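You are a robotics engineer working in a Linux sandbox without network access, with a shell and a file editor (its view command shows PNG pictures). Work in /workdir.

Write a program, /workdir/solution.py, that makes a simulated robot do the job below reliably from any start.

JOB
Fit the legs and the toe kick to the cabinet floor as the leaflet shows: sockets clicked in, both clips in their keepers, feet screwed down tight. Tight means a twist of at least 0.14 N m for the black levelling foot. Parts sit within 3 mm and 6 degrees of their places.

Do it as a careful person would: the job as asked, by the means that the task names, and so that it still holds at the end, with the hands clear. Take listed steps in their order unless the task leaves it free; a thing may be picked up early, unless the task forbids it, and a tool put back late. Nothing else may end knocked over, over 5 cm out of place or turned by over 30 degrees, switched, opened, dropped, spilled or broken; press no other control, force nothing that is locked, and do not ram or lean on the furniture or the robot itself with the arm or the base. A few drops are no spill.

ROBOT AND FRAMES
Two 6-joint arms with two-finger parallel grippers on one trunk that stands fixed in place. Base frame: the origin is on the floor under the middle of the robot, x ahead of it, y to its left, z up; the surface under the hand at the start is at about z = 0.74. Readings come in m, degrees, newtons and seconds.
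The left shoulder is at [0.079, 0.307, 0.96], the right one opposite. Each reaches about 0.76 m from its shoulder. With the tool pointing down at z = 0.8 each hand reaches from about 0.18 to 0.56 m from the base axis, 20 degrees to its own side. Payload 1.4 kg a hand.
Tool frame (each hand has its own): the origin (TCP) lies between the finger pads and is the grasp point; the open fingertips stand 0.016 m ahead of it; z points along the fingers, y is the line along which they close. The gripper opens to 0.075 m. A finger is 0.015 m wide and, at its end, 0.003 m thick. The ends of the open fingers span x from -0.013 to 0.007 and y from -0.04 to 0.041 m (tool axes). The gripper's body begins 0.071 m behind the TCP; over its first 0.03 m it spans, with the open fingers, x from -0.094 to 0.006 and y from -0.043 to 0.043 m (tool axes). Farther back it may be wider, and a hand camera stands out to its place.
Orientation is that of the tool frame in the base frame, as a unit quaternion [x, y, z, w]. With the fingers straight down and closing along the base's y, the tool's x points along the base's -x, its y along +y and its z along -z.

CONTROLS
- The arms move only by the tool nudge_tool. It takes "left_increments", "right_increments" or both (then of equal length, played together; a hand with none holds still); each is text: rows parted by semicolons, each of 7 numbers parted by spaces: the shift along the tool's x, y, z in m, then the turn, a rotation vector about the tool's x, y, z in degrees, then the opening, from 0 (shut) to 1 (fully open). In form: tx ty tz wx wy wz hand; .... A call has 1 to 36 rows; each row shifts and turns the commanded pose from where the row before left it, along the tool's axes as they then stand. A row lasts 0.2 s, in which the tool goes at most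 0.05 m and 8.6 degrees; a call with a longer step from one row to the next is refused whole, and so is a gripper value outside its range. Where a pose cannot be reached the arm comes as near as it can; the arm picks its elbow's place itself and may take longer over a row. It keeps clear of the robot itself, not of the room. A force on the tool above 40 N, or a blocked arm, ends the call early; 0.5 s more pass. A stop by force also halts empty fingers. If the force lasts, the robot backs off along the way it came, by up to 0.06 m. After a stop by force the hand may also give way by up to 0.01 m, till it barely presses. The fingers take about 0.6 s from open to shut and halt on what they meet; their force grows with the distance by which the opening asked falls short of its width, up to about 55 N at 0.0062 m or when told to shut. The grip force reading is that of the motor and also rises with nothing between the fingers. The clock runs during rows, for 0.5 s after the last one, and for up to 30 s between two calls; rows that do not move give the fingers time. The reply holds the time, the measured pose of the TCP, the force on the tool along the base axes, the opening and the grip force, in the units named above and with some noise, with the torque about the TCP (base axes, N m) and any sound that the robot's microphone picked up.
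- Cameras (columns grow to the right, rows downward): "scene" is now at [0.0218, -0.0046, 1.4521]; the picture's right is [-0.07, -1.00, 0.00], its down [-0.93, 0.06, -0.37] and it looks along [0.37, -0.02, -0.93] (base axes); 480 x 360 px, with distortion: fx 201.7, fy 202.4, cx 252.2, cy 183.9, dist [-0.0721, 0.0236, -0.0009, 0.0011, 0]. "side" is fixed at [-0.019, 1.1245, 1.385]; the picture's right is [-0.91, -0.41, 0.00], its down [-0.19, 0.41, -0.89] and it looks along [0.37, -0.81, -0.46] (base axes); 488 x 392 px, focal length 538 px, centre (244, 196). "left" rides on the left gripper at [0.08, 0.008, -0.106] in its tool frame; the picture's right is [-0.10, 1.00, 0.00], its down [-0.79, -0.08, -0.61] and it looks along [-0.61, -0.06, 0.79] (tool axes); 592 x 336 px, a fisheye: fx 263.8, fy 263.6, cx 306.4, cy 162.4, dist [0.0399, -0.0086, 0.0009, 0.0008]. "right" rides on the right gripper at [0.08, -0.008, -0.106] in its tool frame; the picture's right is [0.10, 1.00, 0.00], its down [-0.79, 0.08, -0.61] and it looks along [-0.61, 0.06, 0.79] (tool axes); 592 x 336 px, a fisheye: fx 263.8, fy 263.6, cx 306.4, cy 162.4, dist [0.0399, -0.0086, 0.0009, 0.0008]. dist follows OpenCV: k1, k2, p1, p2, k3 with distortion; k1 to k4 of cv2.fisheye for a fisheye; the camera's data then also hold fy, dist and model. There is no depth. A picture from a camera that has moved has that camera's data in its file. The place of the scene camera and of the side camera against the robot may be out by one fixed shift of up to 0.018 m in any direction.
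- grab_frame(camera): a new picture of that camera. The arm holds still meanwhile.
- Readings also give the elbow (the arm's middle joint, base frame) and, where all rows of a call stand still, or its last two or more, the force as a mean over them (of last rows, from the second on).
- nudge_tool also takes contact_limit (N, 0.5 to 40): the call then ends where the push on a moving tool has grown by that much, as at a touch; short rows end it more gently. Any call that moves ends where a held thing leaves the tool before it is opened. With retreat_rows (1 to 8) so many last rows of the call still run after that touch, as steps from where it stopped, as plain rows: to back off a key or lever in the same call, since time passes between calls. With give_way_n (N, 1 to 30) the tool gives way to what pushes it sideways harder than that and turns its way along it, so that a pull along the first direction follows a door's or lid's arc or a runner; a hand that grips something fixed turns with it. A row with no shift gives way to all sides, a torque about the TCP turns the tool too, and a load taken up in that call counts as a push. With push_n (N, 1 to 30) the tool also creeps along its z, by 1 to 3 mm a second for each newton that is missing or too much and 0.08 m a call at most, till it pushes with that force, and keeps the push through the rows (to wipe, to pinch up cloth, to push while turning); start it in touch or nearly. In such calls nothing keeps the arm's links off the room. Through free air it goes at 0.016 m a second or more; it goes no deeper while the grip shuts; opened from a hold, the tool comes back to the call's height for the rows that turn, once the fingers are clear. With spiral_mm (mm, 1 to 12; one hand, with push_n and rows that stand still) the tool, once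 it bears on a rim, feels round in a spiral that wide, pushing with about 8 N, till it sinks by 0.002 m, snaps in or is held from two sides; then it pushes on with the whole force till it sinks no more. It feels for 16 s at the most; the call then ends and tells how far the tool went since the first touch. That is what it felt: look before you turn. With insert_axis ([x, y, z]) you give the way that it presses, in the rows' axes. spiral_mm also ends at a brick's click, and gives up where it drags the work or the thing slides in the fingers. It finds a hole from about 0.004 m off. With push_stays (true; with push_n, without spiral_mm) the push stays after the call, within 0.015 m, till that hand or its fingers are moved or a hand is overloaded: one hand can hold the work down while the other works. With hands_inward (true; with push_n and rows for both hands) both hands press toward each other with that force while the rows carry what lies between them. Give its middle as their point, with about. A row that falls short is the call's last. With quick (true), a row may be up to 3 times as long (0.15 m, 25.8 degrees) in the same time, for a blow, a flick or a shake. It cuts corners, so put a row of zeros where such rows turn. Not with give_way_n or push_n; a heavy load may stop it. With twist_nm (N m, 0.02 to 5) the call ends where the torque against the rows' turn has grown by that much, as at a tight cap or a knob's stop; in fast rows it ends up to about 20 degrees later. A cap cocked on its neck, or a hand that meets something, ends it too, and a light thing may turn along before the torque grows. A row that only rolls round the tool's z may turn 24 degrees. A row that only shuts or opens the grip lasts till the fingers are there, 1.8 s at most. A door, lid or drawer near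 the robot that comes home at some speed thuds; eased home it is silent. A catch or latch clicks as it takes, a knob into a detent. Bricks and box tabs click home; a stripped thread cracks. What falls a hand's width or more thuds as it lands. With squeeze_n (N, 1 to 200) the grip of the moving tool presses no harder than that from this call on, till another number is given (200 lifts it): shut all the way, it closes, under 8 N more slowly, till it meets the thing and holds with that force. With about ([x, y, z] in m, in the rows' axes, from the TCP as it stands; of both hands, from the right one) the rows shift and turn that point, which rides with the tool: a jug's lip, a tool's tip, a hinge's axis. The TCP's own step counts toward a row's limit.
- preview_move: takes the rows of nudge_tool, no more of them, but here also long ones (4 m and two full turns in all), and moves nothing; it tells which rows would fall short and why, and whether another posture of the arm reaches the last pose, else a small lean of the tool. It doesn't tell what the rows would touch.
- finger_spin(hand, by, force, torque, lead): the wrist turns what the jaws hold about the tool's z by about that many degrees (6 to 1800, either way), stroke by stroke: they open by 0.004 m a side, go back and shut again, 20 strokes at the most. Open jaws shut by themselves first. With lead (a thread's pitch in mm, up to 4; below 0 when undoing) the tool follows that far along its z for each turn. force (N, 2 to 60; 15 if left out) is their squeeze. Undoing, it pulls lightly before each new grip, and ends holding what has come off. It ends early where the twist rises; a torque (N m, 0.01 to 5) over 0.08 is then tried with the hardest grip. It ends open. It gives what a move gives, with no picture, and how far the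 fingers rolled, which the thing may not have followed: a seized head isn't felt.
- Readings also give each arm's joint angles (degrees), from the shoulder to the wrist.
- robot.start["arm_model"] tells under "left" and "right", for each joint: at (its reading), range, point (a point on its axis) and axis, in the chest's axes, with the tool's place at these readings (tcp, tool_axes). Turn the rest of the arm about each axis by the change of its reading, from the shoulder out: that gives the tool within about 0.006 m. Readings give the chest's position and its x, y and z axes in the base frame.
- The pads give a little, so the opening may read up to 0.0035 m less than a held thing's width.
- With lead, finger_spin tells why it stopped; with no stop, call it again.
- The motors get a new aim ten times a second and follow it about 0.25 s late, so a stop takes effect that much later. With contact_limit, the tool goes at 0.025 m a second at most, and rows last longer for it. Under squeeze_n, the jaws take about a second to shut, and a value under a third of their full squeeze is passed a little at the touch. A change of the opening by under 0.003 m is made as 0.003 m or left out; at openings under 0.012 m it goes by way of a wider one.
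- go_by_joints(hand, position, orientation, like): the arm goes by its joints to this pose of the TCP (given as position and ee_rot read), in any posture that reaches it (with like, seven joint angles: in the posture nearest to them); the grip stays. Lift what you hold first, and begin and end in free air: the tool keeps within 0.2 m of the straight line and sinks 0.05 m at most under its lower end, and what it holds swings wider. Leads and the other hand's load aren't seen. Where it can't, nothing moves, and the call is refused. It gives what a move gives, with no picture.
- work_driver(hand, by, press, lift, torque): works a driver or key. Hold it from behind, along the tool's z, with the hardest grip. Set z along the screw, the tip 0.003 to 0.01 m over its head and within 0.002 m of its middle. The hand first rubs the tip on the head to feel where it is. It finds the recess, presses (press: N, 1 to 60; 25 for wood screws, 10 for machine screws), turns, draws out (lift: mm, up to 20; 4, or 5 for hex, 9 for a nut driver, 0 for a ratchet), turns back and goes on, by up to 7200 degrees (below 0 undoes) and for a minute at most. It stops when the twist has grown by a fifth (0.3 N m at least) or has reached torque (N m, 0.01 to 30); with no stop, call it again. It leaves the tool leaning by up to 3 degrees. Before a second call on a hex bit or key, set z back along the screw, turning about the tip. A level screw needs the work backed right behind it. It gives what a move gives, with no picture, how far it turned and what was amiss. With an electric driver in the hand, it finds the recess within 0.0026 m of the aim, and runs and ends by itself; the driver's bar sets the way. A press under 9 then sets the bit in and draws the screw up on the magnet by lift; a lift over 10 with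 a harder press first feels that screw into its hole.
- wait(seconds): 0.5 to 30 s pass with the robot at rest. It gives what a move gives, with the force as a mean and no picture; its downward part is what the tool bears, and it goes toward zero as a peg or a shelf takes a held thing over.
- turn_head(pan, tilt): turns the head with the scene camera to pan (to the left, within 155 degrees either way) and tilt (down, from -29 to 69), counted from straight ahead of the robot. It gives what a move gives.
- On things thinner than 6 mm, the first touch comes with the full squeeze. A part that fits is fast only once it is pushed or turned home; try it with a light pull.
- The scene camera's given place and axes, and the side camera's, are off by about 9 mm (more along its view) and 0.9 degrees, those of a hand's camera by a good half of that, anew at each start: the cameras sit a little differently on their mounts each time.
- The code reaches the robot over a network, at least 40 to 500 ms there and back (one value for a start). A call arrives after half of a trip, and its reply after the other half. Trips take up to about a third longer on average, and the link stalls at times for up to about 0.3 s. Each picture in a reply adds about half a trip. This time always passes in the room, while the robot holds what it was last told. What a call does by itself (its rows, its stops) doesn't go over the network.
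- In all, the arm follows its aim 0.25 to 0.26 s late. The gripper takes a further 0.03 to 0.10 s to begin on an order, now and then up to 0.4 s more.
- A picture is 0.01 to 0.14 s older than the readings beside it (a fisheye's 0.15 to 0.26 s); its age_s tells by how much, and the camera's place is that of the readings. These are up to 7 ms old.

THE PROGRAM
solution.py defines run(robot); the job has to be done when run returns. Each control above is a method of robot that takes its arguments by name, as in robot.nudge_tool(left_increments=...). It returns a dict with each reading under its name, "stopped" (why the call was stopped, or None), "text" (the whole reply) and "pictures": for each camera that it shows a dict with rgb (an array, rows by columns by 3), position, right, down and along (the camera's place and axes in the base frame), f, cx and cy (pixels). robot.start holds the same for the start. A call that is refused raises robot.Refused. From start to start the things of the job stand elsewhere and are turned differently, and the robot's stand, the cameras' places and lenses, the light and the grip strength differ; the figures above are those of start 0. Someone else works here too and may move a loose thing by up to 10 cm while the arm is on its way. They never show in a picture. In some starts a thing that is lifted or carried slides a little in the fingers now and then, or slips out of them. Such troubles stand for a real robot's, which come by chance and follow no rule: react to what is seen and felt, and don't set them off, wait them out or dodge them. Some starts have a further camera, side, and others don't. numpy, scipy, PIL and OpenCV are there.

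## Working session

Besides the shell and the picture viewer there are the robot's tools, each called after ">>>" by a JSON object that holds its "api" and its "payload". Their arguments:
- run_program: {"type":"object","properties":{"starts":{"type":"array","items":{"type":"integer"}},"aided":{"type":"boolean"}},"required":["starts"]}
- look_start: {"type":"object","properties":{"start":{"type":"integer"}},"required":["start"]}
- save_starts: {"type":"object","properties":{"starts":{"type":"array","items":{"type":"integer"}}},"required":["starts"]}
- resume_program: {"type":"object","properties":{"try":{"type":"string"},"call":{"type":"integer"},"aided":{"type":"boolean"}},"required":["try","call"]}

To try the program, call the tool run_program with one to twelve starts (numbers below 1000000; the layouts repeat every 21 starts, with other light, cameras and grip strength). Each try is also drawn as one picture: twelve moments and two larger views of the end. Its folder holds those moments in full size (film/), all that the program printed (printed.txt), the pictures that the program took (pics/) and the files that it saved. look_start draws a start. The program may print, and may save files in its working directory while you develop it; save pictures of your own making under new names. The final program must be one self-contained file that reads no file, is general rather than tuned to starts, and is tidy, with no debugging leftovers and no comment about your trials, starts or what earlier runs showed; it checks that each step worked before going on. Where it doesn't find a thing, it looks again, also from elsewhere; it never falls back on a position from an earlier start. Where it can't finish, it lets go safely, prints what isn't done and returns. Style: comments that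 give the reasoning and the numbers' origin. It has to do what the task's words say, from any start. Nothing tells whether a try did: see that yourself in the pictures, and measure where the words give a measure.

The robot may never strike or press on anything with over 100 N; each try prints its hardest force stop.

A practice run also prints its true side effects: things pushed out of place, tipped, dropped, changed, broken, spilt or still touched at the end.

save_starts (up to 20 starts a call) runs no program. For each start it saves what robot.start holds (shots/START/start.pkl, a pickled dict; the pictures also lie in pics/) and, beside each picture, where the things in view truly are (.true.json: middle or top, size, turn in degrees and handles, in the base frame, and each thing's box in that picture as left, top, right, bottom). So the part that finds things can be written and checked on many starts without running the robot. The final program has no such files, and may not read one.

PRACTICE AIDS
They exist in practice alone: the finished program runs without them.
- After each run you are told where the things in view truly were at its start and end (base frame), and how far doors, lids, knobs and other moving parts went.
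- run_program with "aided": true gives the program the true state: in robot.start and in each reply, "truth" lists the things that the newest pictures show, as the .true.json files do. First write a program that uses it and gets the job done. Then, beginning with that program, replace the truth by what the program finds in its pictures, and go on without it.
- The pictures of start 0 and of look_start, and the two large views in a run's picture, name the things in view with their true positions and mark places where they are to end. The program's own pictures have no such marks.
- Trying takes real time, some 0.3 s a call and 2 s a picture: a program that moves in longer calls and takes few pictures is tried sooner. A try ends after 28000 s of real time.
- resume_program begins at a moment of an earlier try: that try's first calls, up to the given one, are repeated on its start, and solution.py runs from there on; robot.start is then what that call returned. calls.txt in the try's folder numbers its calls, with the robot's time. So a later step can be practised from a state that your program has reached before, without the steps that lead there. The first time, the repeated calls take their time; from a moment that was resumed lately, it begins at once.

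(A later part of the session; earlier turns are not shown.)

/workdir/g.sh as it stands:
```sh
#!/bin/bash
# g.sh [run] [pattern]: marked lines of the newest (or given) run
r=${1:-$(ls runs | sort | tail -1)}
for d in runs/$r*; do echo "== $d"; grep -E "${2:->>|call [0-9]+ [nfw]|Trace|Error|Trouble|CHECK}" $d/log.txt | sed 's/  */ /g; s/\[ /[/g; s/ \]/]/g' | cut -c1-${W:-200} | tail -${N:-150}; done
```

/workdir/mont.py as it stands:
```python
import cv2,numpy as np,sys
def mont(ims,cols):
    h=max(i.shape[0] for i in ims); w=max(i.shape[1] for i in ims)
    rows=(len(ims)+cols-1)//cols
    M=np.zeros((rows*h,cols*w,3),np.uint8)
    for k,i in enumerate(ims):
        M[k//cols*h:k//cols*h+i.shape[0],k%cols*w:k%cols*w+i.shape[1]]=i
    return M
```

>>> {"api": "run_program", "payload": {"starts": [105,106,107,108,109,110,111,119], "aided": true}}

```text
start 105: the program ran to its end; ended at 1486 s after 791 calls; force stops 1, the hardest at 46 N; side effects: none; picture: runs/047_start105/film.png
truly, at the start (base frame, m): cabinet floor panel middle [0.513, -0.071, 0.749], turned -95.0 degrees; grey cabinet leg middle [0.465, 0.269, 0.779], turned -39.0 degrees; grey cabinet leg middle [0.299, 0.234, 0.779], turned -51.0 degrees; grey cabinet leg middle [0.421, -0.478, 0.779], turned -125.0 degrees; grey cabinet leg middle [0.5, -0.436, 0.779], turned -87.0 degrees; blue toe kick clip middle [0.622, 0.221, 0.75], turned 58.0 degrees; blue toe kick clip middle [0.68, -0.411, 0.75], turned 116.0 degrees; brown toe kick board middle [0.307, -0.008, 0.782], turned -93.0 degrees; black leg socket middle [0.352, -0.387, 0.756], turned -14.0 degrees; black levelling foot middle [0.396, 0.426, 0.755], turned -164.0 degrees; black leg socket middle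 [0.48, -0.335, 0.759], turned -90.0 degrees; black levelling foot middle [0.53, 0.19, 0.755], turned 26.0 degrees; black leg socket middle [0.52, -0.519, 0.756], turned -37.0 degrees; black levelling foot middle [0.507, 0.416, 0.755], turned 15.0 degrees; black leg socket middle [0.785, -0.345, 0.756], turned 161.0 degrees; black levelling foot middle [0.698, 0.061, 0.755], turned 177.0 degrees
truly, at the end (base frame, m): cabinet floor panel middle [0.512, -0.071, 0.749], turned -95.0 degrees; grey cabinet leg middle [0.603, 0.052, 0.803], turned -95.0 degrees; grey cabinet leg middle [0.478, 0.061, 0.803], turned -5.0 degrees; grey cabinet leg middle [0.582, -0.207, 0.803], turned -95.0 degrees; grey cabinet leg middle [0.457, -0.197, 0.803], turned -96.0 degrees; blue toe kick clip middle [0.656, 0.156, 0.75], turned 64.0 degrees; blue toe kick clip middle [0.467, 0.062, 0.79], turned -95.0 degrees; brown toe kick board middle [0.418, -0.065, 0.8], turned -95.0 degrees; black leg socket middle [0.581, -0.207, 0.764], turned 85.0 degrees; black levelling foot middle [0.396, 0.426, 0.755], turned -164.0 degrees; black leg socket middle [0.602, 0.052, 0.764], turned 85.0 degrees; black levelling foot middle [0.53, 0.19, 0.755], turned 26.0 degrees; black leg socket middle [0.478, 0.062, 0.764], turned -95.0 degrees; black levelling foot middle [0.507, 0.416, 0.755], turned 15.0 degrees; black leg socket middle [0.457, -0.197, 0.764], turned -95.0 degrees; black levelling foot middle [0.648, 0.163, 0.76], turned -148.0 degrees
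Setback: the socket does not find its seat.
Setback: the right hand has met something.
Setback: no clip is to be found.
Setback: no clip is to be found.
Setback: no clip is to be found.
Setback: no clip is to be found.
Setback: no clip is to be found.
ld,*a,**k))
                                                          ~^^^^^^^^^^^^
  File "solution.py", line 2809, in _
    if Dev.troubles>=MAX_TROUBLES: raise TooMany('too many troubles')
                                   ^^^^^^^^^^^^^^^^^^^^^^^^^^^^^^^^^^
<run_path>.TooMany: too many troubles

start 106: the program ran to its end; ended at 1307 s after 570 calls; force stops 0; side effects: plinth kick on the floor; picture: runs/047_start106/film.png
truly, at the start (base frame, m): cabinet floor panel middle [0.448, 0.055, 0.749], turned -86.0 degrees; grey cabinet leg middle [0.625, 0.315, 0.779], turned 93.0 degrees; grey cabinet leg middle [0.684, 0.356, 0.779], turned -36.0 degrees; grey cabinet leg middle [0.249, -0.212, 0.779], turned 28.0 degrees; grey cabinet leg middle [0.732, -0.266, 0.779], turned -26.0 degrees; blue toe kick clip middle [0.666, 0.449, 0.75], turned 136.0 degrees; blue toe kick clip middle [0.479, -0.377, 0.75], turned 39.0 degrees; brown toe kick board middle [0.255, 0.093, 0.782], turned -90.0 degrees; black leg socket middle [0.343, -0.361, 0.756], turned 103.0 degrees; black levelling foot middle [0.536, 0.352, 0.755], turned -11.0 degrees; black leg socket middle [0.536, -0.304, 0.756], turned 176.0 degrees; black levelling foot middle [0.364, 0.329, 0.755], turned 173.0 degrees; black leg socket middle [0.629, -0.11, 0.756], turned -97.0 degrees; black levelling foot middle [0.639, 0.06, 0.755], turned 21.0 degrees; black leg socket middle [0.663, -0.225, 0.756], turned 75.0 degrees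; black levelling foot middle [0.417, 0.456, 0.757], turned -26.0 degrees
truly, at the end (base frame, m): cabinet floor panel middle [0.448, 0.055, 0.749], turned -86.0 degrees; grey cabinet leg middle [0.519, 0.19, 0.803], turned 94.0 degrees; grey cabinet leg middle [0.412, -0.078, 0.803], turned -87.0 degrees; grey cabinet leg middle [0.536, -0.069, 0.803], turned 94.0 degrees; grey cabinet leg middle [0.394, 0.182, 0.803], turned 4.0 degrees; blue toe kick clip middle [0.666, 0.449, 0.75], turned 136.0 degrees; blue toe kick clip middle [0.479, -0.377, 0.75], turned 39.0 degrees; brown toe kick board middle [0.369, 0.139, 0.012], turned -19.0 degrees; black leg socket middle [0.519, 0.19, 0.764], turned 94.0 degrees; black levelling foot middle [0.536, 0.352, 0.755], turned -11.0 degrees; black leg socket middle [0.536, -0.07, 0.764], turned -86.0 degrees; black levelling foot middle [0.364, 0.329, 0.755], turned 173.0 degrees; black leg socket middle [0.411, -0.078, 0.764], turned -86.0 degrees; black levelling foot middle [0.639, 0.06, 0.755], turned 21.0 degrees; black leg socket middle [0.394, 0.181, 0.764], turned 94.0 degrees; black levelling foot middle [0.417, 0.456, 0.757], turned -26.0 degrees
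Setback: a toe kick is no longer where it was.
Setback: no toe kick is to be found.
Setback: no toe kick is to be found.
Setback: a toe kick is no longer where it was.
Setback: a toe kick is no longer where it was.
Setback: a toe kick is no longer where it was.
Setback: no toe kick is to be found.
ld,*a,**k))
                                                          ~^^^^^^^^^^^^
  File "solution.py", line 2809, in _
    if Dev.troubles>=MAX_TROUBLES: raise TooMany('too many troubles')
                                   ^^^^^^^^^^^^^^^^^^^^^^^^^^^^^^^^^^
<run_path>.TooMany: too many troubles

start 107: the program ran to its end; ended at 2130 s after 954 calls; force stops 1, the hardest at 40 N; side effects: none; picture: runs/047_start107/film.png
truly, at the start (base frame, m): cabinet floor panel middle [0.414, 0.094, 0.749], turned 90.0 degrees; grey cabinet leg middle [0.682, 0.429, 0.779], turned -175.0 degrees; grey cabinet leg middle [0.472, 0.36, 0.779], turned -69.0 degrees; grey cabinet leg middle [0.424, -0.32, 0.779], turned 102.0 degrees; grey cabinet leg middle [0.488, -0.42, 0.779], turned 33.0 degrees; blue toe kick clip middle [0.587, 0.375, 0.75], turned 59.0 degrees; blue toe kick clip middle [0.653, -0.342, 0.75], turned 116.0 degrees; brown toe kick board middle [0.217, 0.145, 0.782], turned -80.0 degrees; black leg socket middle [0.321, -0.304, 0.756], turned -179.0 degrees; black levelling foot middle [0.334, 0.355, 0.755], turned -46.0 degrees; black leg socket middle [0.227, -0.268, 0.756], turned 96.0 degrees; black levelling foot middle [0.419, 0.575, 0.755], turned -105.0 degrees; black leg socket middle [0.208, -0.102, 0.756], turned 68.0 degrees; black levelling foot middle [0.247, 0.508, 0.757], turned -140.0 degrees; black leg socket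 middle [0.584, -0.051, 0.756], turned -82.0 degrees; black levelling foot middle [0.372, 0.467, 0.76], turned -162.0 degrees
truly, at the end (base frame, m): cabinet floor panel middle [0.414, 0.094, 0.749], turned 90.0 degrees; grey cabinet leg middle [0.351, -0.006, 0.794], turned 172.0 degrees; grey cabinet leg middle [0.459, 0.224, 0.803], turned -90.0 degrees; grey cabinet leg middle [0.459, -0.036, 0.803], turned 178.0 degrees; grey cabinet leg middle [0.334, 0.224, 0.803], turned 91.0 degrees; blue toe kick clip middle [0.469, 0.224, 0.79], turned 89.0 degrees; blue toe kick clip middle [0.469, -0.036, 0.79], turned 90.0 degrees; brown toe kick board middle [0.506, 0.094, 0.8], turned 90.0 degrees; black leg socket middle [0.459, -0.036, 0.764], turned -90.0 degrees; black levelling foot middle [0.334, 0.224, 0.843], turned -76.0 degrees; black leg socket middle [0.334, 0.224, 0.764], turned 90.0 degrees; black levelling foot middle [0.35, 0.033, 0.784], turned 176.0 degrees; black leg socket middle [0.459, 0.224, 0.764], turned 90.0 degrees; black levelling foot middle [0.459, -0.036, 0.843], turned 96.0 degrees; black leg socket middle [0.334, -0.036, 0.764], turned -90.0 degrees; black levelling foot middle [0.459, 0.224, 0.843], turned -161.0 degrees
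Setback: the foot does not come tight.
Setback: the foot is not in its place.
Setback: there is no way to put the leg aside.
Setback: there is no way to put the leg aside.
Setback: there is no way to put the leg aside.
Setback: there is no way to put the leg aside.
Setback: there is no way to put the leg aside.
ld,*a,**k))
                                                          ~^^^^^^^^^^^^
  File "solution.py", line 2809, in _
    if Dev.troubles>=MAX_TROUBLES: raise TooMany('too many troubles')
                                   ^^^^^^^^^^^^^^^^^^^^^^^^^^^^^^^^^^
<run_path>.TooMany: too many troubles

start 108: the program ran to its end; ended at 2131 s after 952 calls; force stops 0; side effects: none; picture: runs/047_start108/film.png
truly, at the start (base frame, m): cabinet floor panel middle [0.46, 0.04, 0.749], turned -90.0 degrees; grey cabinet leg middle [0.554, 0.307, 0.779], turned 77.0 degrees; grey cabinet leg middle [0.638, 0.191, 0.779], turned -94.0 degrees; grey cabinet leg middle [0.382, -0.33, 0.779], turned -45.0 degrees; grey cabinet leg middle [0.525, -0.431, 0.779], turned 146.0 degrees; blue toe kick clip middle [0.649, 0.358, 0.75], turned -92.0 degrees; blue toe kick clip middle [0.502, -0.347, 0.75], turned 95.0 degrees; brown toe kick board middle [0.256, 0.048, 0.782], turned 82.0 degrees; black leg socket middle [0.288, -0.215, 0.756], turned 146.0 degrees; black levelling foot middle [0.269, 0.315, 0.755], turned 24.0 degrees; black leg socket middle [0.716, -0.294, 0.756], turned 66.0 degrees; black levelling foot middle [0.437, 0.541, 0.755], turned 172.0 degrees; black leg socket middle [0.51, -0.235, 0.759], turned -90.0 degrees; black levelling foot middle [0.62, 0.5, 0.755], turned 180.0 degrees; black leg socket middle [0.59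, -0.235, 0.759], turned -90.0 degrees; black levelling foot middle [0.375, 0.312, 0.755], turned -97.0 degrees
truly, at the end (base frame, m): cabinet floor panel middle [0.46, 0.04, 0.749], turned -90.0 degrees; grey cabinet leg middle [0.54, 0.17, 0.803], turned 91.0 degrees; grey cabinet leg middle [0.415, -0.09, 0.803], turned -89.0 degrees; grey cabinet leg middle [0.54, -0.09, 0.803], turned 1.0 degrees; grey cabinet leg middle [0.415, 0.17, 0.803], turned -180.0 degrees; blue toe kick clip middle [0.404, 0.169, 0.79], turned -89.0 degrees; blue toe kick clip middle [0.404, -0.09, 0.79], turned -89.0 degrees; brown toe kick board middle [0.366, 0.038, 0.8], turned -90.0 degrees; black leg socket middle [0.415, 0.17, 0.764], turned 90.0 degrees; black levelling foot middle [0.415, 0.17, 0.843], turned 39.0 degrees; black leg socket middle [0.415, -0.09, 0.764], turned 90.0 degrees; black levelling foot middle [0.54, -0.09, 0.843], turned -36.0 degrees; black leg socket middle [0.54, -0.09, 0.764], turned -90.0 degrees; black levelling foot middle [0.415, -0.09, 0.843], turned 120.0 degrees; black leg socket middle [0.54, 0.17, 0.764], turned -90.0 degrees; black levelling foot middle [0.54, 0.17, 0.843], turned -126.0 degrees

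start 109: the program ran to its end; ended at 2280 s after 1112 calls; force stops 0; side effects: none; picture: runs/047_start109/film.png
truly, at the start (base frame, m): cabinet floor panel middle [0.47, -0.078, 0.749], turned -92.0 degrees; grey cabinet leg middle [0.342, 0.158, 0.779], turned 172.0 degrees; grey cabinet leg middle [0.415, 0.426, 0.779], turned -68.0 degrees; grey cabinet leg middle [0.285, -0.37, 0.779], turned -99.0 degrees; grey cabinet leg middle [0.736, -0.221, 0.779], turned -172.0 degrees; blue toe kick clip middle [0.622, 0.169, 0.75], turned -58.0 degrees; blue toe kick clip middle [0.506, -0.489, 0.75], turned -89.0 degrees; brown toe kick board middle [0.264, 0.043, 0.782], turned 81.0 degrees; black leg socket middle [0.384, -0.51, 0.756], turned -84.0 degrees; black levelling foot middle [0.388, 0.363, 0.755], turned -83.0 degrees; black leg socket middle [0.51, -0.564, 0.756], turned 163.0 degrees; black levelling foot middle [0.471, 0.208, 0.755], turned -146.0 degrees; black leg socket middle [0.274, -0.21, 0.756], turned 54.0 degrees; black levelling foot middle [0.58, 0.429, 0.755], turned 70.0 degrees; black leg socket middle [0.6, -0.388, 0.756], turned -165.0 degrees; black levelling foot middle [0.379, 0.216, 0.755], turned 177.0 degrees
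truly, at the end (base frame, m): cabinet floor panel middle [0.47, -0.078, 0.749], turned -92.0 degrees; grey cabinet leg middle [0.429, 0.053, 0.803], turned 179.0 degrees; grey cabinet leg middle [0.554, 0.049, 0.803], turned -91.0 degrees; grey cabinet leg middle [0.545, -0.211, 0.803], turned -93.0 degrees; grey cabinet leg middle [0.42, -0.206, 0.803], turned -91.0 degrees; blue toe kick clip middle [0.409, -0.206, 0.79], turned -92.0 degrees; blue toe kick clip middle [0.418, 0.053, 0.79], turned -91.0 degrees; brown toe kick board middle [0.375, -0.075, 0.8], turned -92.0 degrees; black leg socket middle [0.545, -0.211, 0.764], turned -92.0 degrees; black levelling foot middle [0.429, 0.053, 0.843], turned -39.0 degrees; black leg socket middle [0.429, 0.053, 0.764], turned -93.0 degrees; black levelling foot middle [0.554, 0.049, 0.843], turned -162.0 degrees; black leg socket middle [0.554, 0.049, 0.764], turned 88.0 degrees; black levelling foot middle [0.42, -0.206, 0.843], turned -82.0 degrees; black leg socket middle [0.42, -0.207, 0.764], turned -92.0 degrees; black levelling foot middle [0.545, -0.211, 0.843], turned 159.0 degrees

start 110: the program ran to its end; ended at 3354 s after 1500 calls; force stops 0; side effects: none; picture: runs/047_start110/film.png
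truly, at the start (base frame, m): cabinet floor panel middle [0.514, 0.037, 0.749], turned -91.0 degrees; grey cabinet leg middle [0.317, 0.207, 0.779], turned 151.0 degrees; grey cabinet leg middle [0.517, 0.341, 0.779], turned -138.0 degrees; grey cabinet leg middle [0.666, -0.434, 0.779], turned -156.0 degrees; grey cabinet leg middle [0.348, -0.379, 0.779], turned -131.0 degrees; blue toe kick clip middle [0.628, 0.34, 0.75], turned 174.0 degrees; blue toe kick clip middle [0.439, -0.329, 0.75], turned -101.0 degrees; brown toe kick board middle [0.308, -0.136, 0.782], turned 96.0 degrees; black leg socket middle [0.689, -0.145, 0.756], turned 125.0 degrees; black levelling foot middle [0.338, 0.321, 0.755], turned 39.0 degrees; black leg socket middle [0.712, -0.312, 0.756], turned -3.0 degrees; black levelling foot middle [0.619, 0.535, 0.755], turned 108.0 degrees; black leg socket middle [0.56, -0.235, 0.759], turned -90.0 degrees; black levelling foot middle [0.565, 0.462, 0.757], turned -22.0 degrees; black leg socket middle [0.793, -0.238, 0.756], turned 17.0 degrees; black levelling foot middle [0.42, 0.323, 0.755], turned -64.0 degrees
truly, at the end (base frame, m): cabinet floor panel middle [0.514, 0.037, 0.749], turned -91.0 degrees; grey cabinet leg middle [0.47, 0.167, 0.803], turned 180.0 degrees; grey cabinet leg middle [0.595, 0.166, 0.803], turned 180.0 degrees; grey cabinet leg middle [0.468, -0.093, 0.803], turned -90.0 degrees; grey cabinet leg middle [0.593, -0.094, 0.803], turned 179.0 degrees; blue toe kick clip middle [0.457, -0.093, 0.79], turned -90.0 degrees; blue toe kick clip middle [0.459, 0.167, 0.79], turned -90.0 degrees; brown toe kick board middle [0.42, 0.036, 0.8], turned -91.0 degrees; black leg socket middle [0.47, 0.167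, 0.764], turned -90.0 degrees; black levelling foot middle [0.47, 0.167, 0.843], turned 36.0 degrees; black leg socket middle [0.593, -0.094, 0.764], turned 89.0 degrees; black levelling foot middle [0.468, -0.093, 0.843], turned 35.0 degrees; black leg socket middle [0.595, 0.166, 0.764], turned 89.0 degrees; black levelling foot middle [0.595, 0.166, 0.843], turned -146.0 degrees; black leg socket middle [0.468, -0.093, 0.764], turned 89.0 degrees; black levelling foot middle [0.593, -0.094, 0.843], turned 175.0 degrees
Setback: the clip is not in its place.
Setback: as the foot sits in the fingers, it cannot be fitted.

start 111: the program ran to its end; ended at 2239 s after 978 calls; force stops 0; side effects: none; picture: runs/047_start111/film.png
truly, at the start (base frame, m): cabinet floor panel middle [0.449, 0.066, 0.749], turned -84.0 degrees; grey cabinet leg middle [0.308, 0.504, 0.779], turned -161.0 degrees; grey cabinet leg middle [0.635, 0.217, 0.779], turned 165.0 degrees; grey cabinet leg middle [0.548, -0.34, 0.779], turned -89.0 degrees; grey cabinet leg middle [0.495, -0.338, 0.779], turned 83.0 degrees; blue toe kick clip middle [0.384, 0.53, 0.75], turned -20.0 degrees; blue toe kick clip middle [0.679, -0.271, 0.75], turned -64.0 degrees; brown toe kick board middle [0.251, 0.051, 0.782], turned -86.0 degrees; black leg socket middle [0.299, -0.219, 0.756], turned 86.0 degrees; black levelling foot middle [0.58, 0.532, 0.755], turned 174.0 degrees; black leg socket middle [0.43, -0.235, 0.759], turned -90.0 degrees; black levelling foot middle [0.344, 0.343, 0.755], turned -129.0 degrees; black leg socket middle [0.436, -0.458, 0.756], turned -7.0 degrees; black levelling foot middle [0.713, 0.291, 0.755], turned -1.0 degrees; black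 leg socket middle [0.658, -0.409, 0.756], turned -94.0 degrees; black levelling foot middle [0.648, 0.409, 0.755], turned -46.0 degrees
truly, at the end (base frame, m): cabinet floor panel middle [0.449, 0.066, 0.749], turned -84.0 degrees; grey cabinet leg middle [0.516, 0.204, 0.803], turned -173.0 degrees; grey cabinet leg middle [0.391, 0.191, 0.803], turned -174.0 degrees; grey cabinet leg middle [0.418, -0.068, 0.803], turned -86.0 degrees; grey cabinet leg middle [0.542, -0.055, 0.803], turned 96.0 degrees; blue toe kick clip middle [0.407, -0.07, 0.79], turned -82.0 degrees; blue toe kick clip middle [0.381, 0.19, 0.79], turned -81.0 degrees; brown toe kick board middle [0.356, 0.054, 0.8], turned -85.0 degrees; black leg socket middle [0.516, 0.204, 0.764], turned 96.0 degrees; black levelling foot middle [0.516, 0.204, 0.843], turned 107.0 degrees; black leg socket middle [0.542, -0.055, 0.764], turned -84.0 degrees; black levelling foot middle [0.542, -0.055, 0.843], turned -107.0 degrees; black leg socket middle [0.418, -0.068, 0.764], turned 96.0 degrees; black levelling foot middle [0.391, 0.191, 0.843], turned -117.0 degrees; black leg socket middle [0.392, 0.191, 0.764], turned -84.0 degrees; black levelling foot middle [0.418, -0.068, 0.843], turned -103.0 degrees

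start 119: the program ran to its end; ended at 1180 s after 627 calls; force stops 5, the hardest at 53 N; side effects: none; picture: runs/047_start119/film.png
truly, at the start (base frame, m): cabinet floor panel middle [0.525, 0.102, 0.749], turned 85.0 degrees; grey cabinet leg middle [0.599, 0.424, 0.779], turned -3.0 degrees; grey cabinet leg middle [0.626, 0.346, 0.779], turned -67.0 degrees; grey cabinet leg middle [0.312, -0.148, 0.779], turned 110.0 degrees; grey cabinet leg middle [0.49, -0.349, 0.779], turned 51.0 degrees; blue toe kick clip middle [0.804, 0.373, 0.75], turned 98.0 degrees; blue toe kick clip middle [0.697, -0.261, 0.75], turned 129.0 degrees; brown toe kick board middle [0.319, 0.113, 0.782], turned -84.0 degrees; black leg socket middle [0.406, -0.33, 0.756], turned -36.0 degrees; black levelling foot middle [0.387, 0.352, 0.755], turned 163.0 degrees; black leg socket middle [0.781, -0.167, 0.756], turned -1.0 degrees; black levelling foot middle [0.557, 0.572, 0.755], turned 68.0 degrees; black leg socket middle [0.556, -0.393, 0.756], turned 94.0 degrees; black levelling foot middle [0.532, 0.367, 0.755], turned -141.0 degrees; black leg socket middle [0.595, -0.258, 0.758], turned 94.0 degrees; black levelling foot middle [0.406, 0.578, 0.755], turned 65.0 degrees
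truly, at the end (base frame, m): cabinet floor panel middle [0.468, 0.103, 0.749], turned 86.0 degrees; grey cabinet leg middle [0.398, 0.239, 0.803], turned -4.0 degrees; grey cabinet leg middle [0.378, -0.021, 0.803], turned -95.0 degrees; grey cabinet leg middle [0.523, 0.229, 0.803], turned 176.0 degrees; grey cabinet leg middle [0.503, -0.03, 0.803], turned 86.0 degrees; blue toe kick clip middle [0.639, 0.536, 0.75], turned 95.0 degrees; blue toe kick clip middle [0.697, -0.261, 0.75], turned 129.0 degrees; brown toe kick board middle [0.622, 0.097, 0.764], turned 86.0 degrees; black leg socket middle [0.398, 0.239, 0.764], turned -94.0 degrees; black levelling foot middle [0.387, 0.352, 0.755], turned 163.0 degrees; black leg socket middle [0.378, -0.021, 0.764], turned 86.0 degrees; black levelling foot middle [0.557, 0.572, 0.755], turned 68.0 degrees; black leg socket middle [0.522, 0.229, 0.763], turned 86.0 degrees; black levelling foot middle [0.532, 0.367, 0.755], turned -141.0 degrees; black leg socket middle [0.503, -0.03, 0.764], turned 86.0 degrees; black levelling foot middle [0.406, 0.578, 0.755], turned 65.0 degrees
Setback: the left hand has met something.
Setback: the left arm was stopped on its way: stopped in row 6 (left hand): the force on the tool passed its limit at 53 N (the readings are from after the stop); the commanded pose is now the measured one.
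Setback: the left arm was stopped on its way: out of reach.
Setback: the left hand has met something.
Setback: the left hand has met something.
Setback: the left arm was stopped on its way: out of reach.
Setback: a toe kick is no longer where it was.
ld,*a,**k))
                                                          ~^^^^^^^^^^^^
  File "solution.py", line 2809, in _
    if Dev.troubles>=MAX_TROUBLES: raise TooMany('too many troubles')
                                   ^^^^^^^^^^^^^^^^^^^^^^^^^^^^^^^^^^
<run_path>.TooMany: too many troubles
```

```bash
cd /workdir; W=230 N=70 ./g.sh 047_start105 "TROUBLE|== |plan |call [0-9]+ [nfw]"; 
```

```text
== runs/047_start105
 276 == result socket True [-0. 0. 0.] [0. 0. 0.] TRUE [-0.2 0. 0.5] y-0 t0
 276 == STEP socket [478. 61.] call 174 t349 cpu47
 276 plan socket [517 -519 756] right c5.6 g13 w0.0 lean30 room8 roll81 -> lean30 room11 roll-46 [478 61 758] final 0.0s
 280 plan socket [523 -522 757] right c6.2 g52 w0.3 lean30 room23 roll-13 -> lean30 room10 roll44 [478 60 758] final 0.5s
 283 plan socket [519 -521 759] right c5.4 g52 w0.3 lean30 room23 roll-14 -> lean30 room10 roll44 [478 60 758] final 0.0s
 365 !! TROUBLE the socket does not find its seat call 245 pic 39 attempt step fit_socket enter
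 380 plan socket [158 -515 980] right c3.9 g0 w0.0 lean34 room14 roll-24 -> lean34 room14 roll-24 [360 -440 751] STAGE 0.2s
 397 == STEP socket [477. 60.] call 264 t520 cpu58
 397 plan socket [362 -441 756] right c5.0 g13 w0.0 lean30 room22 roll73 -> lean30 room11 roll-46 [477 60 758] final 0.0s
 402 plan socket [360 -441 755] right c5.5 g13 w0.0 lean30 room23 roll73 -> lean30 room10 roll-47 [477 61 758] final 0.1s
 446 call 297 nudge_tool {} heard: snap
 452 == result socket True [0. -0. 0.] [0. 0. 0.] TRUE [0.3 0.1 0.5] y-0 t0
 452 == STEP socket [456. -198.] call 302 t589 cpu62
 452 plan DRAG socket [782 -348 756] right c35.0 w0 lean56 [-3.3 86.3 33.5 10. 12.8 97.1] [-116.3 77.9 0.] 0.1s
 458 plan DRAG socket [787 -344 756] right c36.2 w0 lean59 [-3.2 87.2 34.5 5.2 13.4 96.5] [-69.9 4.2 0.] 0.2s
 458 == draw_nearer call 305
 469 == done draw_nearer [512.1 -72.3 757.7] [-0. 0. -94.7] panel err [0.1 -1.3 -0.3] 0.3
 470 plan socket [725 -343 755] right c16.4 g152 w3.0 lean58 room7 roll13 -> lean52 room22 roll88 [360 -440 751] STAGE 0.4s
 474 plan socket [730 -343 756] right c16.8 g152 w3.0 lean59 room5 roll13 -> lean52 room22 roll88 [360 -440 751] STAGE 0.4s
 493 plan socket [364 -439 756] right c1.2 g9 w0.0 lean1 room30 roll-20 -> lean0 room18 roll-18 [456 -198 758] final 0.0s
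 497 plan socket [368 -432 758] right c1.1 g9 w0.0 lean0 room30 roll-20 -> lean0 room18 roll-18 [456 -198 758] final 0.0s
 515 call 359 nudge_tool {} heard: snap
 519 == result socket True [0. 0. 0.] [0. 0. 0.] TRUE [0.1 0.6 0.5] y-0 t0
 519 == STEP leg [602. 50.] call 364 t693 cpu71
 519 plan leg [466 266 779] left c9.7 g269 w0.0 lean38 room23 roll39 -> lean37 room14 roll2 [602 50 764] final 0.1s
 526 plan leg [465 267 779] left c9.7 g269 w0.0 lean38 room23 roll38 -> lean37 room14 roll2 [601 51 764] final 0.1s
 553 == result leg True [-0. 0. 0.] [0. 0. 0.] TRUE [-0. 0.6 0.] y-0 t0
 553 == STEP leg [580. -209.] call 389 t735 cpu75
 553 plan leg [419 -478 780] right c3.2 g75 w0.0 lean22 room27 roll3 -> lean22 room12 roll-1 [580 -209 764] final 0.1s
 559 plan leg [420 -478 779] right c3.2 g75 w0.0 lean22 room27 roll3 -> lean22 room12 roll-1 [580 -209 764] final 0.0s
 594 == result leg True [0. 0. 0.] [0. 0. 0.] TRUE [-0.1 0.7 0.] y-0 t0
 594 == STEP leg [477. 61.] call 418 t786 cpu77
 594 plan leg [300 232 780] left c2.0 g266 w0.0 lean15 room15 roll-49 -> lean15 room17 roll7 [477 61 764] final 0.0s
 603 plan leg [299 232 780] left c2.1 g266 w0.0 lean15 room15 roll-52 -> lean15 room18 roll7 [476 60 764] final 0.0s
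 634 == result leg True [0. 0. 0.] [0. 0. 0.] TRUE [0.1 0.6 0.] y-0 t0
 634 == STEP leg [455. -199.] call 446 t836 cpu82
 634 plan leg [497 -437 780] right c1.5 g73 w0.0 lean8 room14 roll32 -> lean7 room22 roll-5 [455 -199 764] final 0.0s
 640 plan leg [499 -438 780] right c1.5 g73 w0.0 lean8 room14 roll32 -> lean7 room22 roll-5 [456 -200 764] final 0.0s
 662 == result leg True [-0. 0. 0.] [0. 0. 0.] TRUE [-0. 0.2 0.] y-1 t0
 662 == STEP toe kick [411. -65.] call 470 t876 cpu84
 662 plan toe kick [308 -10 783] right c1.1 g207 w0.0 lean0 room25 roll35 -> lean0 room18 roll48 [411 -65 758] final 0.0s
 666 plan toe kick [306 -10 782] right c1.2 g207 w0.0 lean0 room25 roll34 -> lean0 room18 roll48 [410 -65 758] final 0.0s
 706 plan toe kick [417 -63 800] right c1.3 g208 w0.0 lean7 room21 roll49 -> lean7 room21 roll49 [411 -65 758] final 0.0s
 710 plan toe kick [417 -63 801] right c1.3 g208 w0.0 lean8 room21 roll49 -> lean7 room21 roll50 [411 -65 758] final 0.1s
 745 == result toe kick True [0. -0.5 0.] [-0.4 -0. -0.1] TRUE [1.5 1.6 -0.5] y-0 t0
 745 == STEP clip [476. 60.] call 546 t1014 cpu90
 746 plan clip [678 -413 751] right c13.3 g60 w0.5 lean38 room6 roll5 -> lean38 room24 roll-2 [320 180 740] STAGE 0.8s
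 752 plan clip [682 -409 745] right c13.8 g61 w0.5 lean45 room13 roll4 -> lean45 room28 roll-2 [320 180 740] STAGE 0.9s
 753 call 551 nudge_tool {} stopped in row 6 (right hand): the force on the tool passed its limit at 46 N (the readings are from after the stop); the commanded pose is now the measured one
 753 !! TROUBLE the right hand has met something call 551 pic 82 attempt step fit_clip bring carry_out grasp close_on settle
 756 == STEP clip [476. 60.] call 553 t1034 cpu93
 757 plan clip [682 -409 745] right c14.8 g246 w0.0 lean52 room11 roll29 -> lean52 room28 roll22 [320 180 740] STAGE 1.1s
 762 plan clip [679 -412 749] right c14.4 g245 w0.0 lean45 room5 roll31 -> lean45 room25 roll25 [320 180 740] STAGE 0.9s
 785 plan clip [323 195 749] left c3.3 g289 w0.0 lean13 room18 roll-68 -> lean15 room18 roll22 [476 60 780] final 0.0s
 793 plan clip [322 198 751] left c3.4 g289 w0.0 lean15 room18 roll-72 -> lean15 room19 roll22 [476 60 780] final 0.0s
 828 == result clip True [-0.8 0.3 0.9] [0.5 2. -0.] TRUE [1. 0.7 0.] y-0 t0
 828 == STEP toe kick [411. -65.] call 606 t1140 cpu98
 836 == result toe kick True [-0.2 -0.5 -0.1] [-0.5 0. -0.1] TRUE [1.5 1.6 -0.5] y-0 t0
 836 == STEP clip [455. -199.] call 613 t1156 cpu100
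 870 !! TROUBLE no clip is to be found call 647 pic 102 attempt step fit_clip bring approach plan
 872 == STEP clip [455. -200.] call 649 t1220 cpu106
 907 !! TROUBLE no clip is to be found call 683 pic 114 attempt step fit_clip bring approach plan
 910 == STEP clip [455. -200.] call 685 t1287 cpu112
 948 !! TROUBLE no clip is to be found call 719 pic 126 attempt step fit_clip bring approach plan
 950 == STEP clip [456. -200.] call 721 t1355 cpu118
 985 !! TROUBLE no clip is to be found call 755 pic 138 attempt step fit_clip bring approach plan
 987 == STEP clip [456. -200.] call 757 t1422 cpu124
1022 !! TROUBLE no clip is to be found call 791 pic 150 attempt step fit_clip bring approach plan
 checkpoint(S); log('== STEP',kind.name,np.round((S.panel@seat)[:2,3]*1000),'call',Dev.calls,'t%.0f'%Dev.t,'cpu%.0f'%_time.process_time()); old(S,kind,seat)
 if Dev.troubles>=MAX_TROUBLES: raise TooMany('too many troubles')
```

```bash
cd /workdir; sed 's/  */ /g' runs/047_start105/log.txt | grep -v "learn\|settle" | cut -c1-420 | awk '$1<135' | tail -60
```

```text
 4 picture 1 scene call 4
 10 picture 2 left call 7
 13 picture 3 left call 10
 17 picture 4 left call 13
 23 picture 5 right call 17
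 25 picture 6 right call 20
 29 picture 7 right call 23
 38 add toe kick [ 3 -1 -4] y0 t1/0 d0.76
 55 picture 8 right call 26
 58 add socket [ 0 -2 0] y0 t0/0 d0.32
 61 add socket [-1 -2 3] y-1 t2/0 d0.32
 64 add leg [ 0 -1 -1] y10 t1/0 d0.32
 67 picture 9 right call 29
 68 see True q0.66 s0.66 n46 c0.86 [-2.1 -0.1 1.8] [-0.3 0.1 -6.1] leg [-2 -1 1] y3 t0/0 d0.34
 69 see True q0.73 s0.73 n121 c0.81 [-0.4 1.1 1.5] [-0.1 0.5 -0.2] socket [-2 -2 2] y-0 t0/0 d0.33
 69 see True q0.77 s0.77 n98 c0.89 [ 1.2 -0.1 -0. ] [-0.1 -0.2 0.1] socket [-2 -1 3] y-1 t1/0 d0.36
 72 add leg [-1 -1 0] y3 t1/0 d0.31
 75 picture 10 right call 32
 78 add clip [ 0 0 -2] y1 t1/0 d0.25
 80 add socket [-2 -1 -1] y-0 t0/0 d0.33
 85 picture 11 right call 35
 86 see True q0.68 s0.68 n66 c0.87 [-0.9 -0.4 0.3] [-0.2 -0.3 -0.9] leg [-3 -1 1] y3 t0/0 d0.36
 88 add socket [-1 -2 1] y0 t30/31 d0.28
 91 picture 12 right call 38
 93 add foot [-6 -3 0] y0 t2/0 d0.28
 95 add foot [-3 -8 1] y0 t3/0 d0.29
 96 add leg [ 0 22 -4] y-24 t1/0 d0.38
 97 add clip [-1 -1 -1] y0 t1/0 d0.35
 107 picture 13 left call 43
 108 see True q0.68 s0.66 n478 c0.70 [ 0.9 -1.1 0.3] [-0.3 0.1 0.1] toe kick [ 1 -2 1] y0 t0/0 d0.42
 112 add leg [ 1 -2 1] y4 t1/0 d0.32
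 114 add foot [-3 -6 5] y0 t1/0 d0.38
 117 picture 14 left call 46
 117 see True q0.68 s0.65 n47 c0.87 [ 1.2 7.5 -0.5] [-1. -1.4 0. ] foot [-2 -1 1] y0 t2/0 d0.37
 117 see True q0.73 s0.72 n70 c1.00 [-1.7 -0.4 1.8] [ 0.1 0. -0.6] clip [-1 -3 1] y-0 t0/0 d0.39
 120 add leg [ 1 -3 0] y-0 t0/0 d0.31
 122 add foot [-3 -4 6] y0 t1/0 d0.29
 122 == survey panel err [-2.4 -1.6 0. ] 0.3 15 [] toe kick [ 1 -2 1] y0 t0/0 d0.42; socket [-2 -2 2] y-0 t0/0 d0.33; socket [-2 -1 3] y-1 t1/0 d0.36; leg [-3 -1 1] y3 t0/0 d0.36; leg [-1 -1 0] y3 t0/0 d0.31; clip [ 0 0 -2] y1 t0/0 d0.25; socket [-2 -1 -1] y-0 t0/0 d0.33; socket [-1 -2 1] y0 t30/31 d0.28; foot [-6 -3 0] y0 t0/0 d0.28; foot [-2 -1 1] y0 t0/0 d0.37; clip [-1 -3 1] y-0 t0/0 d0.39; leg [ 1 -2 1] y4 t0/0 
 123 plan foot [692 58 755] left c8.9 g31 w0.0 lean52 room9 roll-9 -> lean52 room30 roll9 [600 160 740] STAGE 0.5s
 123 plan foot [692 58 755] left c8.9 g31 w0.0 lean52 room9 roll-9 -> lean52 room30 roll9 [600 160 740] STAGE 0.5s
 127 picture 15 left call 49
 132 add foot [-5 -1 -1] y0 t1/0 d0.16
 133 plan foot [693 60 754] left c9.0 g31 w0.0 lean52 room9 roll-9 -> lean52 room30 roll9 [600 160 740] STAGE 0.2s
```

```bash
cd /workdir; sed 's/  */ /g' runs/047_start105/log.txt | grep -v "learn" | cut -c1-220 | awk '$1>=133 && $1<170' | head -30; grep "== survey" runs/047_start105/log.txt | cut -c400-; S=1.2 python3 rv.py 047_start105 15 16 17 102
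```

```text
 133 plan foot [693 60 754] left c9.0 g31 w0.0 lean52 room9 roll-9 -> lean52 room30 roll9 [600 160 740] STAGE 0.2s
 134 settle 1 [ 1. -0.4 -0.5] [ 0.6 -0.5 0.4]
 136 settle 3 [-1.4 -0.1 0.4] [ 0.2 0.2 -0.4]
 137 >> grasped foot w46.6 call 56
 140 picture 16 left call 59
 141 see True q0.63 s0.60 n80 c0.77 [-9.1 7.5 -2.2] [-0.2 2.1 -0.2] foot [-18 0 -1] y0 t2/1 d0.13
 141 >> watch 16 q0.63 [-111.4 -23.6 -63.1] [-2.1 -0.8 3.9] TRUE [-110.7 -7.5 -61.9] y1 t1
 143 settle 2 [-8.8 2. -7.4] [ 0.2 2.5 -0.6]
 149 >> lower 785.3:8.0 784.8:9.2 784.4:8.7 783.6:8.6 783.2:10.0 782.6:10.2 782.0:10.9 782.0:11.3 781.6:12.6 781.1:12.1 780.9:13.0 [-109.3 13.5 -76.2] [ 6.8 -0.3 5.8]
 151 CHECKPOINT 74
 151 == STEP socket [601. 50.] call 74 t153 cpu33
 151 plan socket [ 478 -337 761] right c12.0 g10 w0.0 lean8 room22 roll3 -> lean8 room16 roll-28 [460 -80 769] STAGE 0.6s
 155 picture 17 right call 78
 155 see True q0.69 s0.69 n145 c0.90 [-1.1 -1.2 -1.8] [-0.8 -0.5 0.6] socket [-1 -1 1] y-0 t1/0 d0.28
 158 add socket [ 0 -2 0] y0 t0/0 d0.20
 162 add leg [ 0 -2 -1] y1 t1/0 d0.24
 163 plan socket [ 519 -520 757] right c14.1 g50 w0.3 lean15 room11 roll-14 -> lean15 room16 roll14 [480 -60 769] STAGE 1.1s
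 166 picture 18 right call 81
 166 see True q0.82 s0.81 n91 c0.98 [-3.1 1.1 2. ] [0.1 0.3 0.5] clip [ 0 -3 0] y1 t0/0 d0.30
 166 see True q0.67 s0.66 n94 c0.85 [-1.8 3.1 1. ] [0.1 0.2 0.1] socket [-1 -4 0] y-0 t0/0 d0.40
 167 add socket [ 2 -4 2] y-0 t0/0 d0.19
 168 plan socket [ 351 -389 757] right c14.6 g11 w0.0 lean15 room24 roll-73 -> lean15 room16 roll-30 [480 -60 769] STAGE 0.6s
/0 d0.39; leg [ 1 -2  1] y4 t0/0 d0.32; foot [-3 -6  5] y0 t0/0 d0.38; leg [ 1 -3  0] y-0 t0/0 d0.31; foot [-3 -4  6] y0 t0/0 d0.29
```

View /workdir/tmp/a.png

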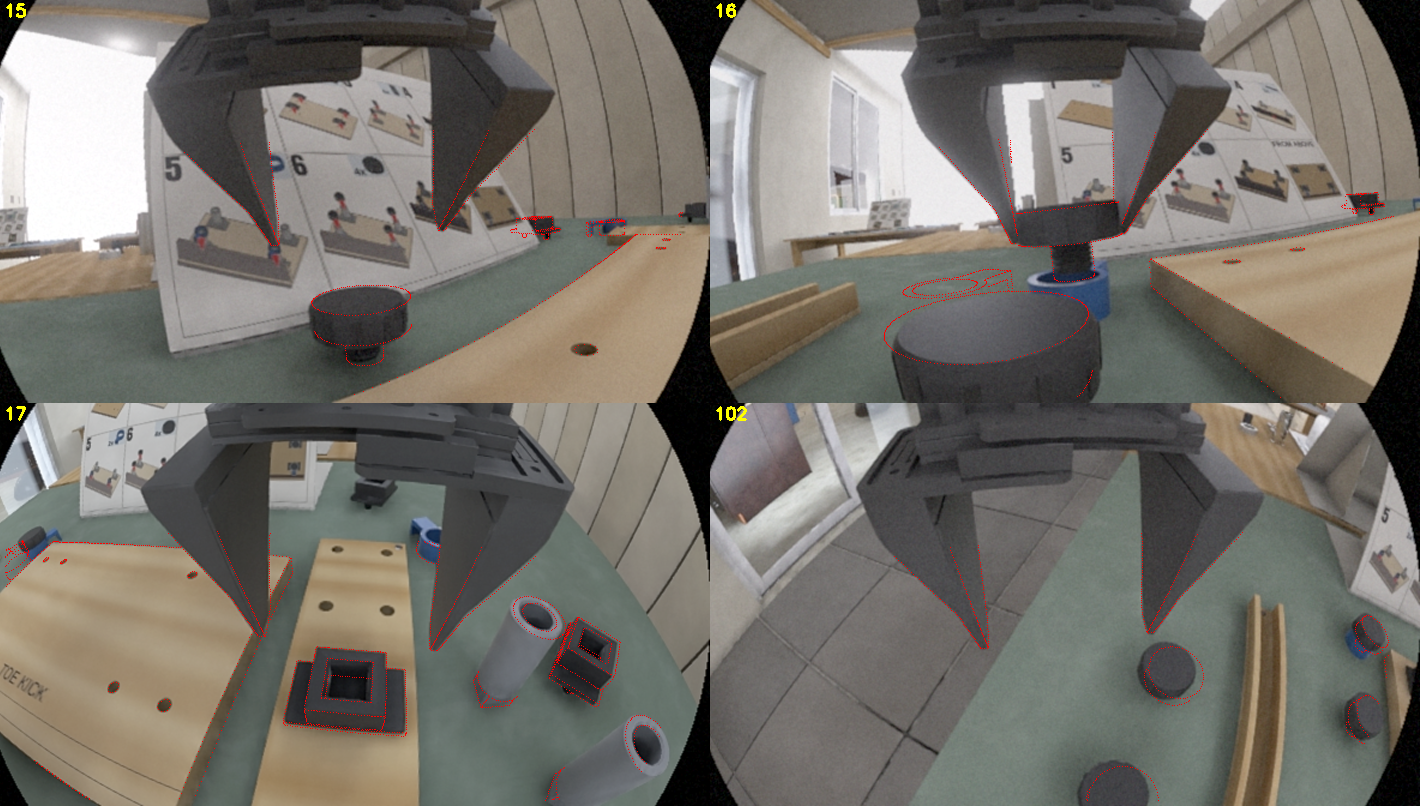

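```bash
cd /workdir; W=200 N=40 ./g.sh 047_start106 "TROUBLE|== STEP toe|plan toe|call [0-9]+ [nfw]|add toe" | head -30; sed 's/  */ /g' runs/047_start106/log.txt | grep -A14 "== STEP toe" | head -30 | cut -c1-200
```

```text
== runs/047_start106
 46 add toe kick [3 1 -2] y-0 t1/0 d0.74
 162 call 71 nudge_tool {} heard: snap
 223 call 123 nudge_tool {} heard: snap
 260 call 156 nudge_tool {} heard: snap
 313 call 201 nudge_tool {} heard: snap
 452 call 306 nudge_tool {} right hand out of reach, approached as far as the arm can: row 7 (row 7: the arm is stretched; short by 0.007 m and 1.0 degrees)
 456 call 311 nudge_tool {} right hand out of reach, approached as far as the arm can: row 3 (row 3: the arm is stretched; short by 0.026 m and 0.0 degrees)
 459 call 312 nudge_tool {} heard: thud
 491 == STEP toe kick [348. 50.] call 339 t653 cpu80
 491 plan toe kick [256 95 783] left c0.9 g185 w0.0 lean0 room22 roll-38 -> lean0 room26 roll-41 [348 50 758] final 0.0s
 495 plan toe kick [256 95 782] left c0.9 g185 w0.0 lean0 room22 roll-38 -> lean0 room26 roll-41 [347 50 758] final 0.0s
 500 !! TROUBLE a toe kick is no longer where it was call 345 pic 60 attempt step fit_board place_board bring approach
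 505 == STEP toe kick [347. 50.] call 347 t671 cpu87
 635 !! TROUBLE no toe kick is to be found call 400 pic 77 attempt step fit_board place_board bring approach plan
 641 == STEP toe kick [347. 49.] call 402 t837 cpu145
 762 !! TROUBLE no toe kick is to be found call 455 pic 94 attempt step fit_board place_board bring approach plan
 768 == STEP toe kick [347. 49.] call 457 t1001 cpu202
 802 add toe kick!=socket [-224 -57 15] y-4 t1/0 d0.38
 804 plan toe kick [187 -135 779] right c10.9 g482 w4.0 lean16 room14 roll-6 -> lean15 room25 roll-9 [280 -100 740] STAGE 2.1s
 814 plan toe kick [186 -135 782] right c11.0 g482 w4.0 lean15 room13 roll-6 -> lean15 room25 roll-9 [280 -100 740] STAGE 2.0s
 821 !! TROUBLE a toe kick is no longer where it was call 476 pic 101 attempt step fit_board place_board bring approach
 827 == STEP toe kick [347. 49.] call 478 t1067 cpu232
 845 add toe kick!=socket [-1 -127 3] y89 t6/0 d0.40
 846 plan toe kick [410 -205 767] right c6.4 g185 w0.0 lean6 room29 roll-6 -> lean0 room16 roll74 [280 -200 740] STAGE 1.6s
 852 plan toe kick [413 -202 782] right c6.6 g185 w0.0 lean0 room28 roll-8 -> lean0 room16 roll74 [280 -200 740] STAGE 1.7s
 856 !! TROUBLE a toe kick is no longer where it was call 493 pic 107 attempt step fit_board place_board bring approach
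 861 == STEP toe kick [347. 49.] call 495 t1108 cpu248
 904 add toe kick!=socket [28 -126 4] y89 t6/0 d0.41
 905 plan toe kick [439 -204 768] right c6.7 g275 w0.3 lean6 room26 roll-5 -> lean0 room16 roll71 [280 -200 740] STAGE 1.8s
 491 == STEP toe kick [348. 50.] call 339 t653 cpu80
 491 plan toe kick [256 95 783] left c0.9 g185 w0.0 lean0 room22 roll-38 -> lean0 room26 roll-41 [348 50 758] final 0.0s
 493 picture 59 left call 342
 493 learn panel_in q0.76 s0.76 n197 [ 2. -2.3 -2.5] [-0.3 -0.3 -0.3] off [ 0.2 -0.1 0.7 -1.5 -0.1 -0.1] panel err [-0.9 1.3 -0.2] -0.2
 494 see False q0.01 s0.01 n5 c0.00 [0. 0. 0.] [0. 0. 0.] toe kick!=socket [-138 -86 18] y176 t0/0 d0.26
 495 plan toe kick [256 95 782] left c0.9 g185 w0.0 lean0 room22 roll-38 -> lean0 room26 roll-41 [347 50 758] final 0.0s
 498 picture 60 left call 345
 498 learn panel_in q0.84 s0.84 n479 [-1.4 -0.3 -1.8] [0.1 0.1 0.1] off [ 0.2 -0. 0.7 -1.5 -0.2 -0.2] panel err [-1. 1.4 -0.2] -0.2
 499 see False q0.02 s0.02 n10 c0.00 [0. 0. 0.] [0. 0. 0.] toe kick!=socket [-138 -86 18] y176 t0/0 d0.26
 499 see False q0.20 s0.19 n16 c0.28 [0. 0. 0.] [0. 0. 0.] leg!=socket [-236 41 12] y-5 t0/0 d0.34
 500 add socket [-223 -100 -9] y-4 t4/0 d0.27
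 500 see False q0.15 s0.14 n10 c0.35 [0. 0. 0.] [0. 0. 0.] leg!=socket [-236 41 12] y-5 t0/0 d0.34
 500 !! TROUBLE a toe kick is no longer where it was call 345 pic 60 attempt step fit_board place_board bring approach
 500 CHECKPOINT 345
 503 picture 61 scene call 347
--
 505 == STEP toe kick [347. 50.] call 347 t671 cpu87
 509 picture 62 left call 350
 509 learn panel_in q0.85 s0.84 n480 [ 1.1 -0.3 -0.5] [ 0.2 -0. -0.2] off [ 0.2 -0. 0.7 -1.5 -0.2 -0.1] panel err [-1.3 0.9 -0.3] -0.3
 515 picture 63 left call 353
 515 learn panel_in q0.85 s0.84 n321 [ 0.1 -0.3 -0.5] [ 0. 0. -0.1] off [ 0.2 -0. 0.8 -1.5 -0.3 -0.1] panel err [-1.4 1. -0.3] -0.3
 519 picture 64 left call 356
 519 learn panel_in q0.72 s0.72 n158 [ 0.6 -3.2 -2. ] [-0.3 -0.1 0.1] off [ 0.2 -0. 0.6 -1.6 -0.1 -0.1] panel err [-1.6 0.5 -0.3] -0.3
 519 see True q0.58 s0.57 n38 c0.78 [-2.2 0.4 0.4] [-0.7 -1.2 -0. ] foot [-5 -2 1] y0 t1/10 d0.40
 520 add socket [-225 11 -9] y-4 t1/0 d0.27
 521 add socket [-225 -50 -9] y-3 t2/0 d0.29
 533 picture 65 left call 359
 533 learn panel_in q0.96 s0.95 n300 [-0.4 3.3 0.8] [ 0.2 -0.1 0.2] off [ 0. 0. 0.7 -1.1 -0.5 -0.1] panel err [-1.3 0.4 -0.3] -0.2
 533 see True q0.71 s0.68 n35 c0.87 [-2.5 -4.8 -1.7] [ 0.7 -2.2 -0. ] foot [-4 2 -1] y0 t2/0 d0.38
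 541 picture 66 left call 362
```

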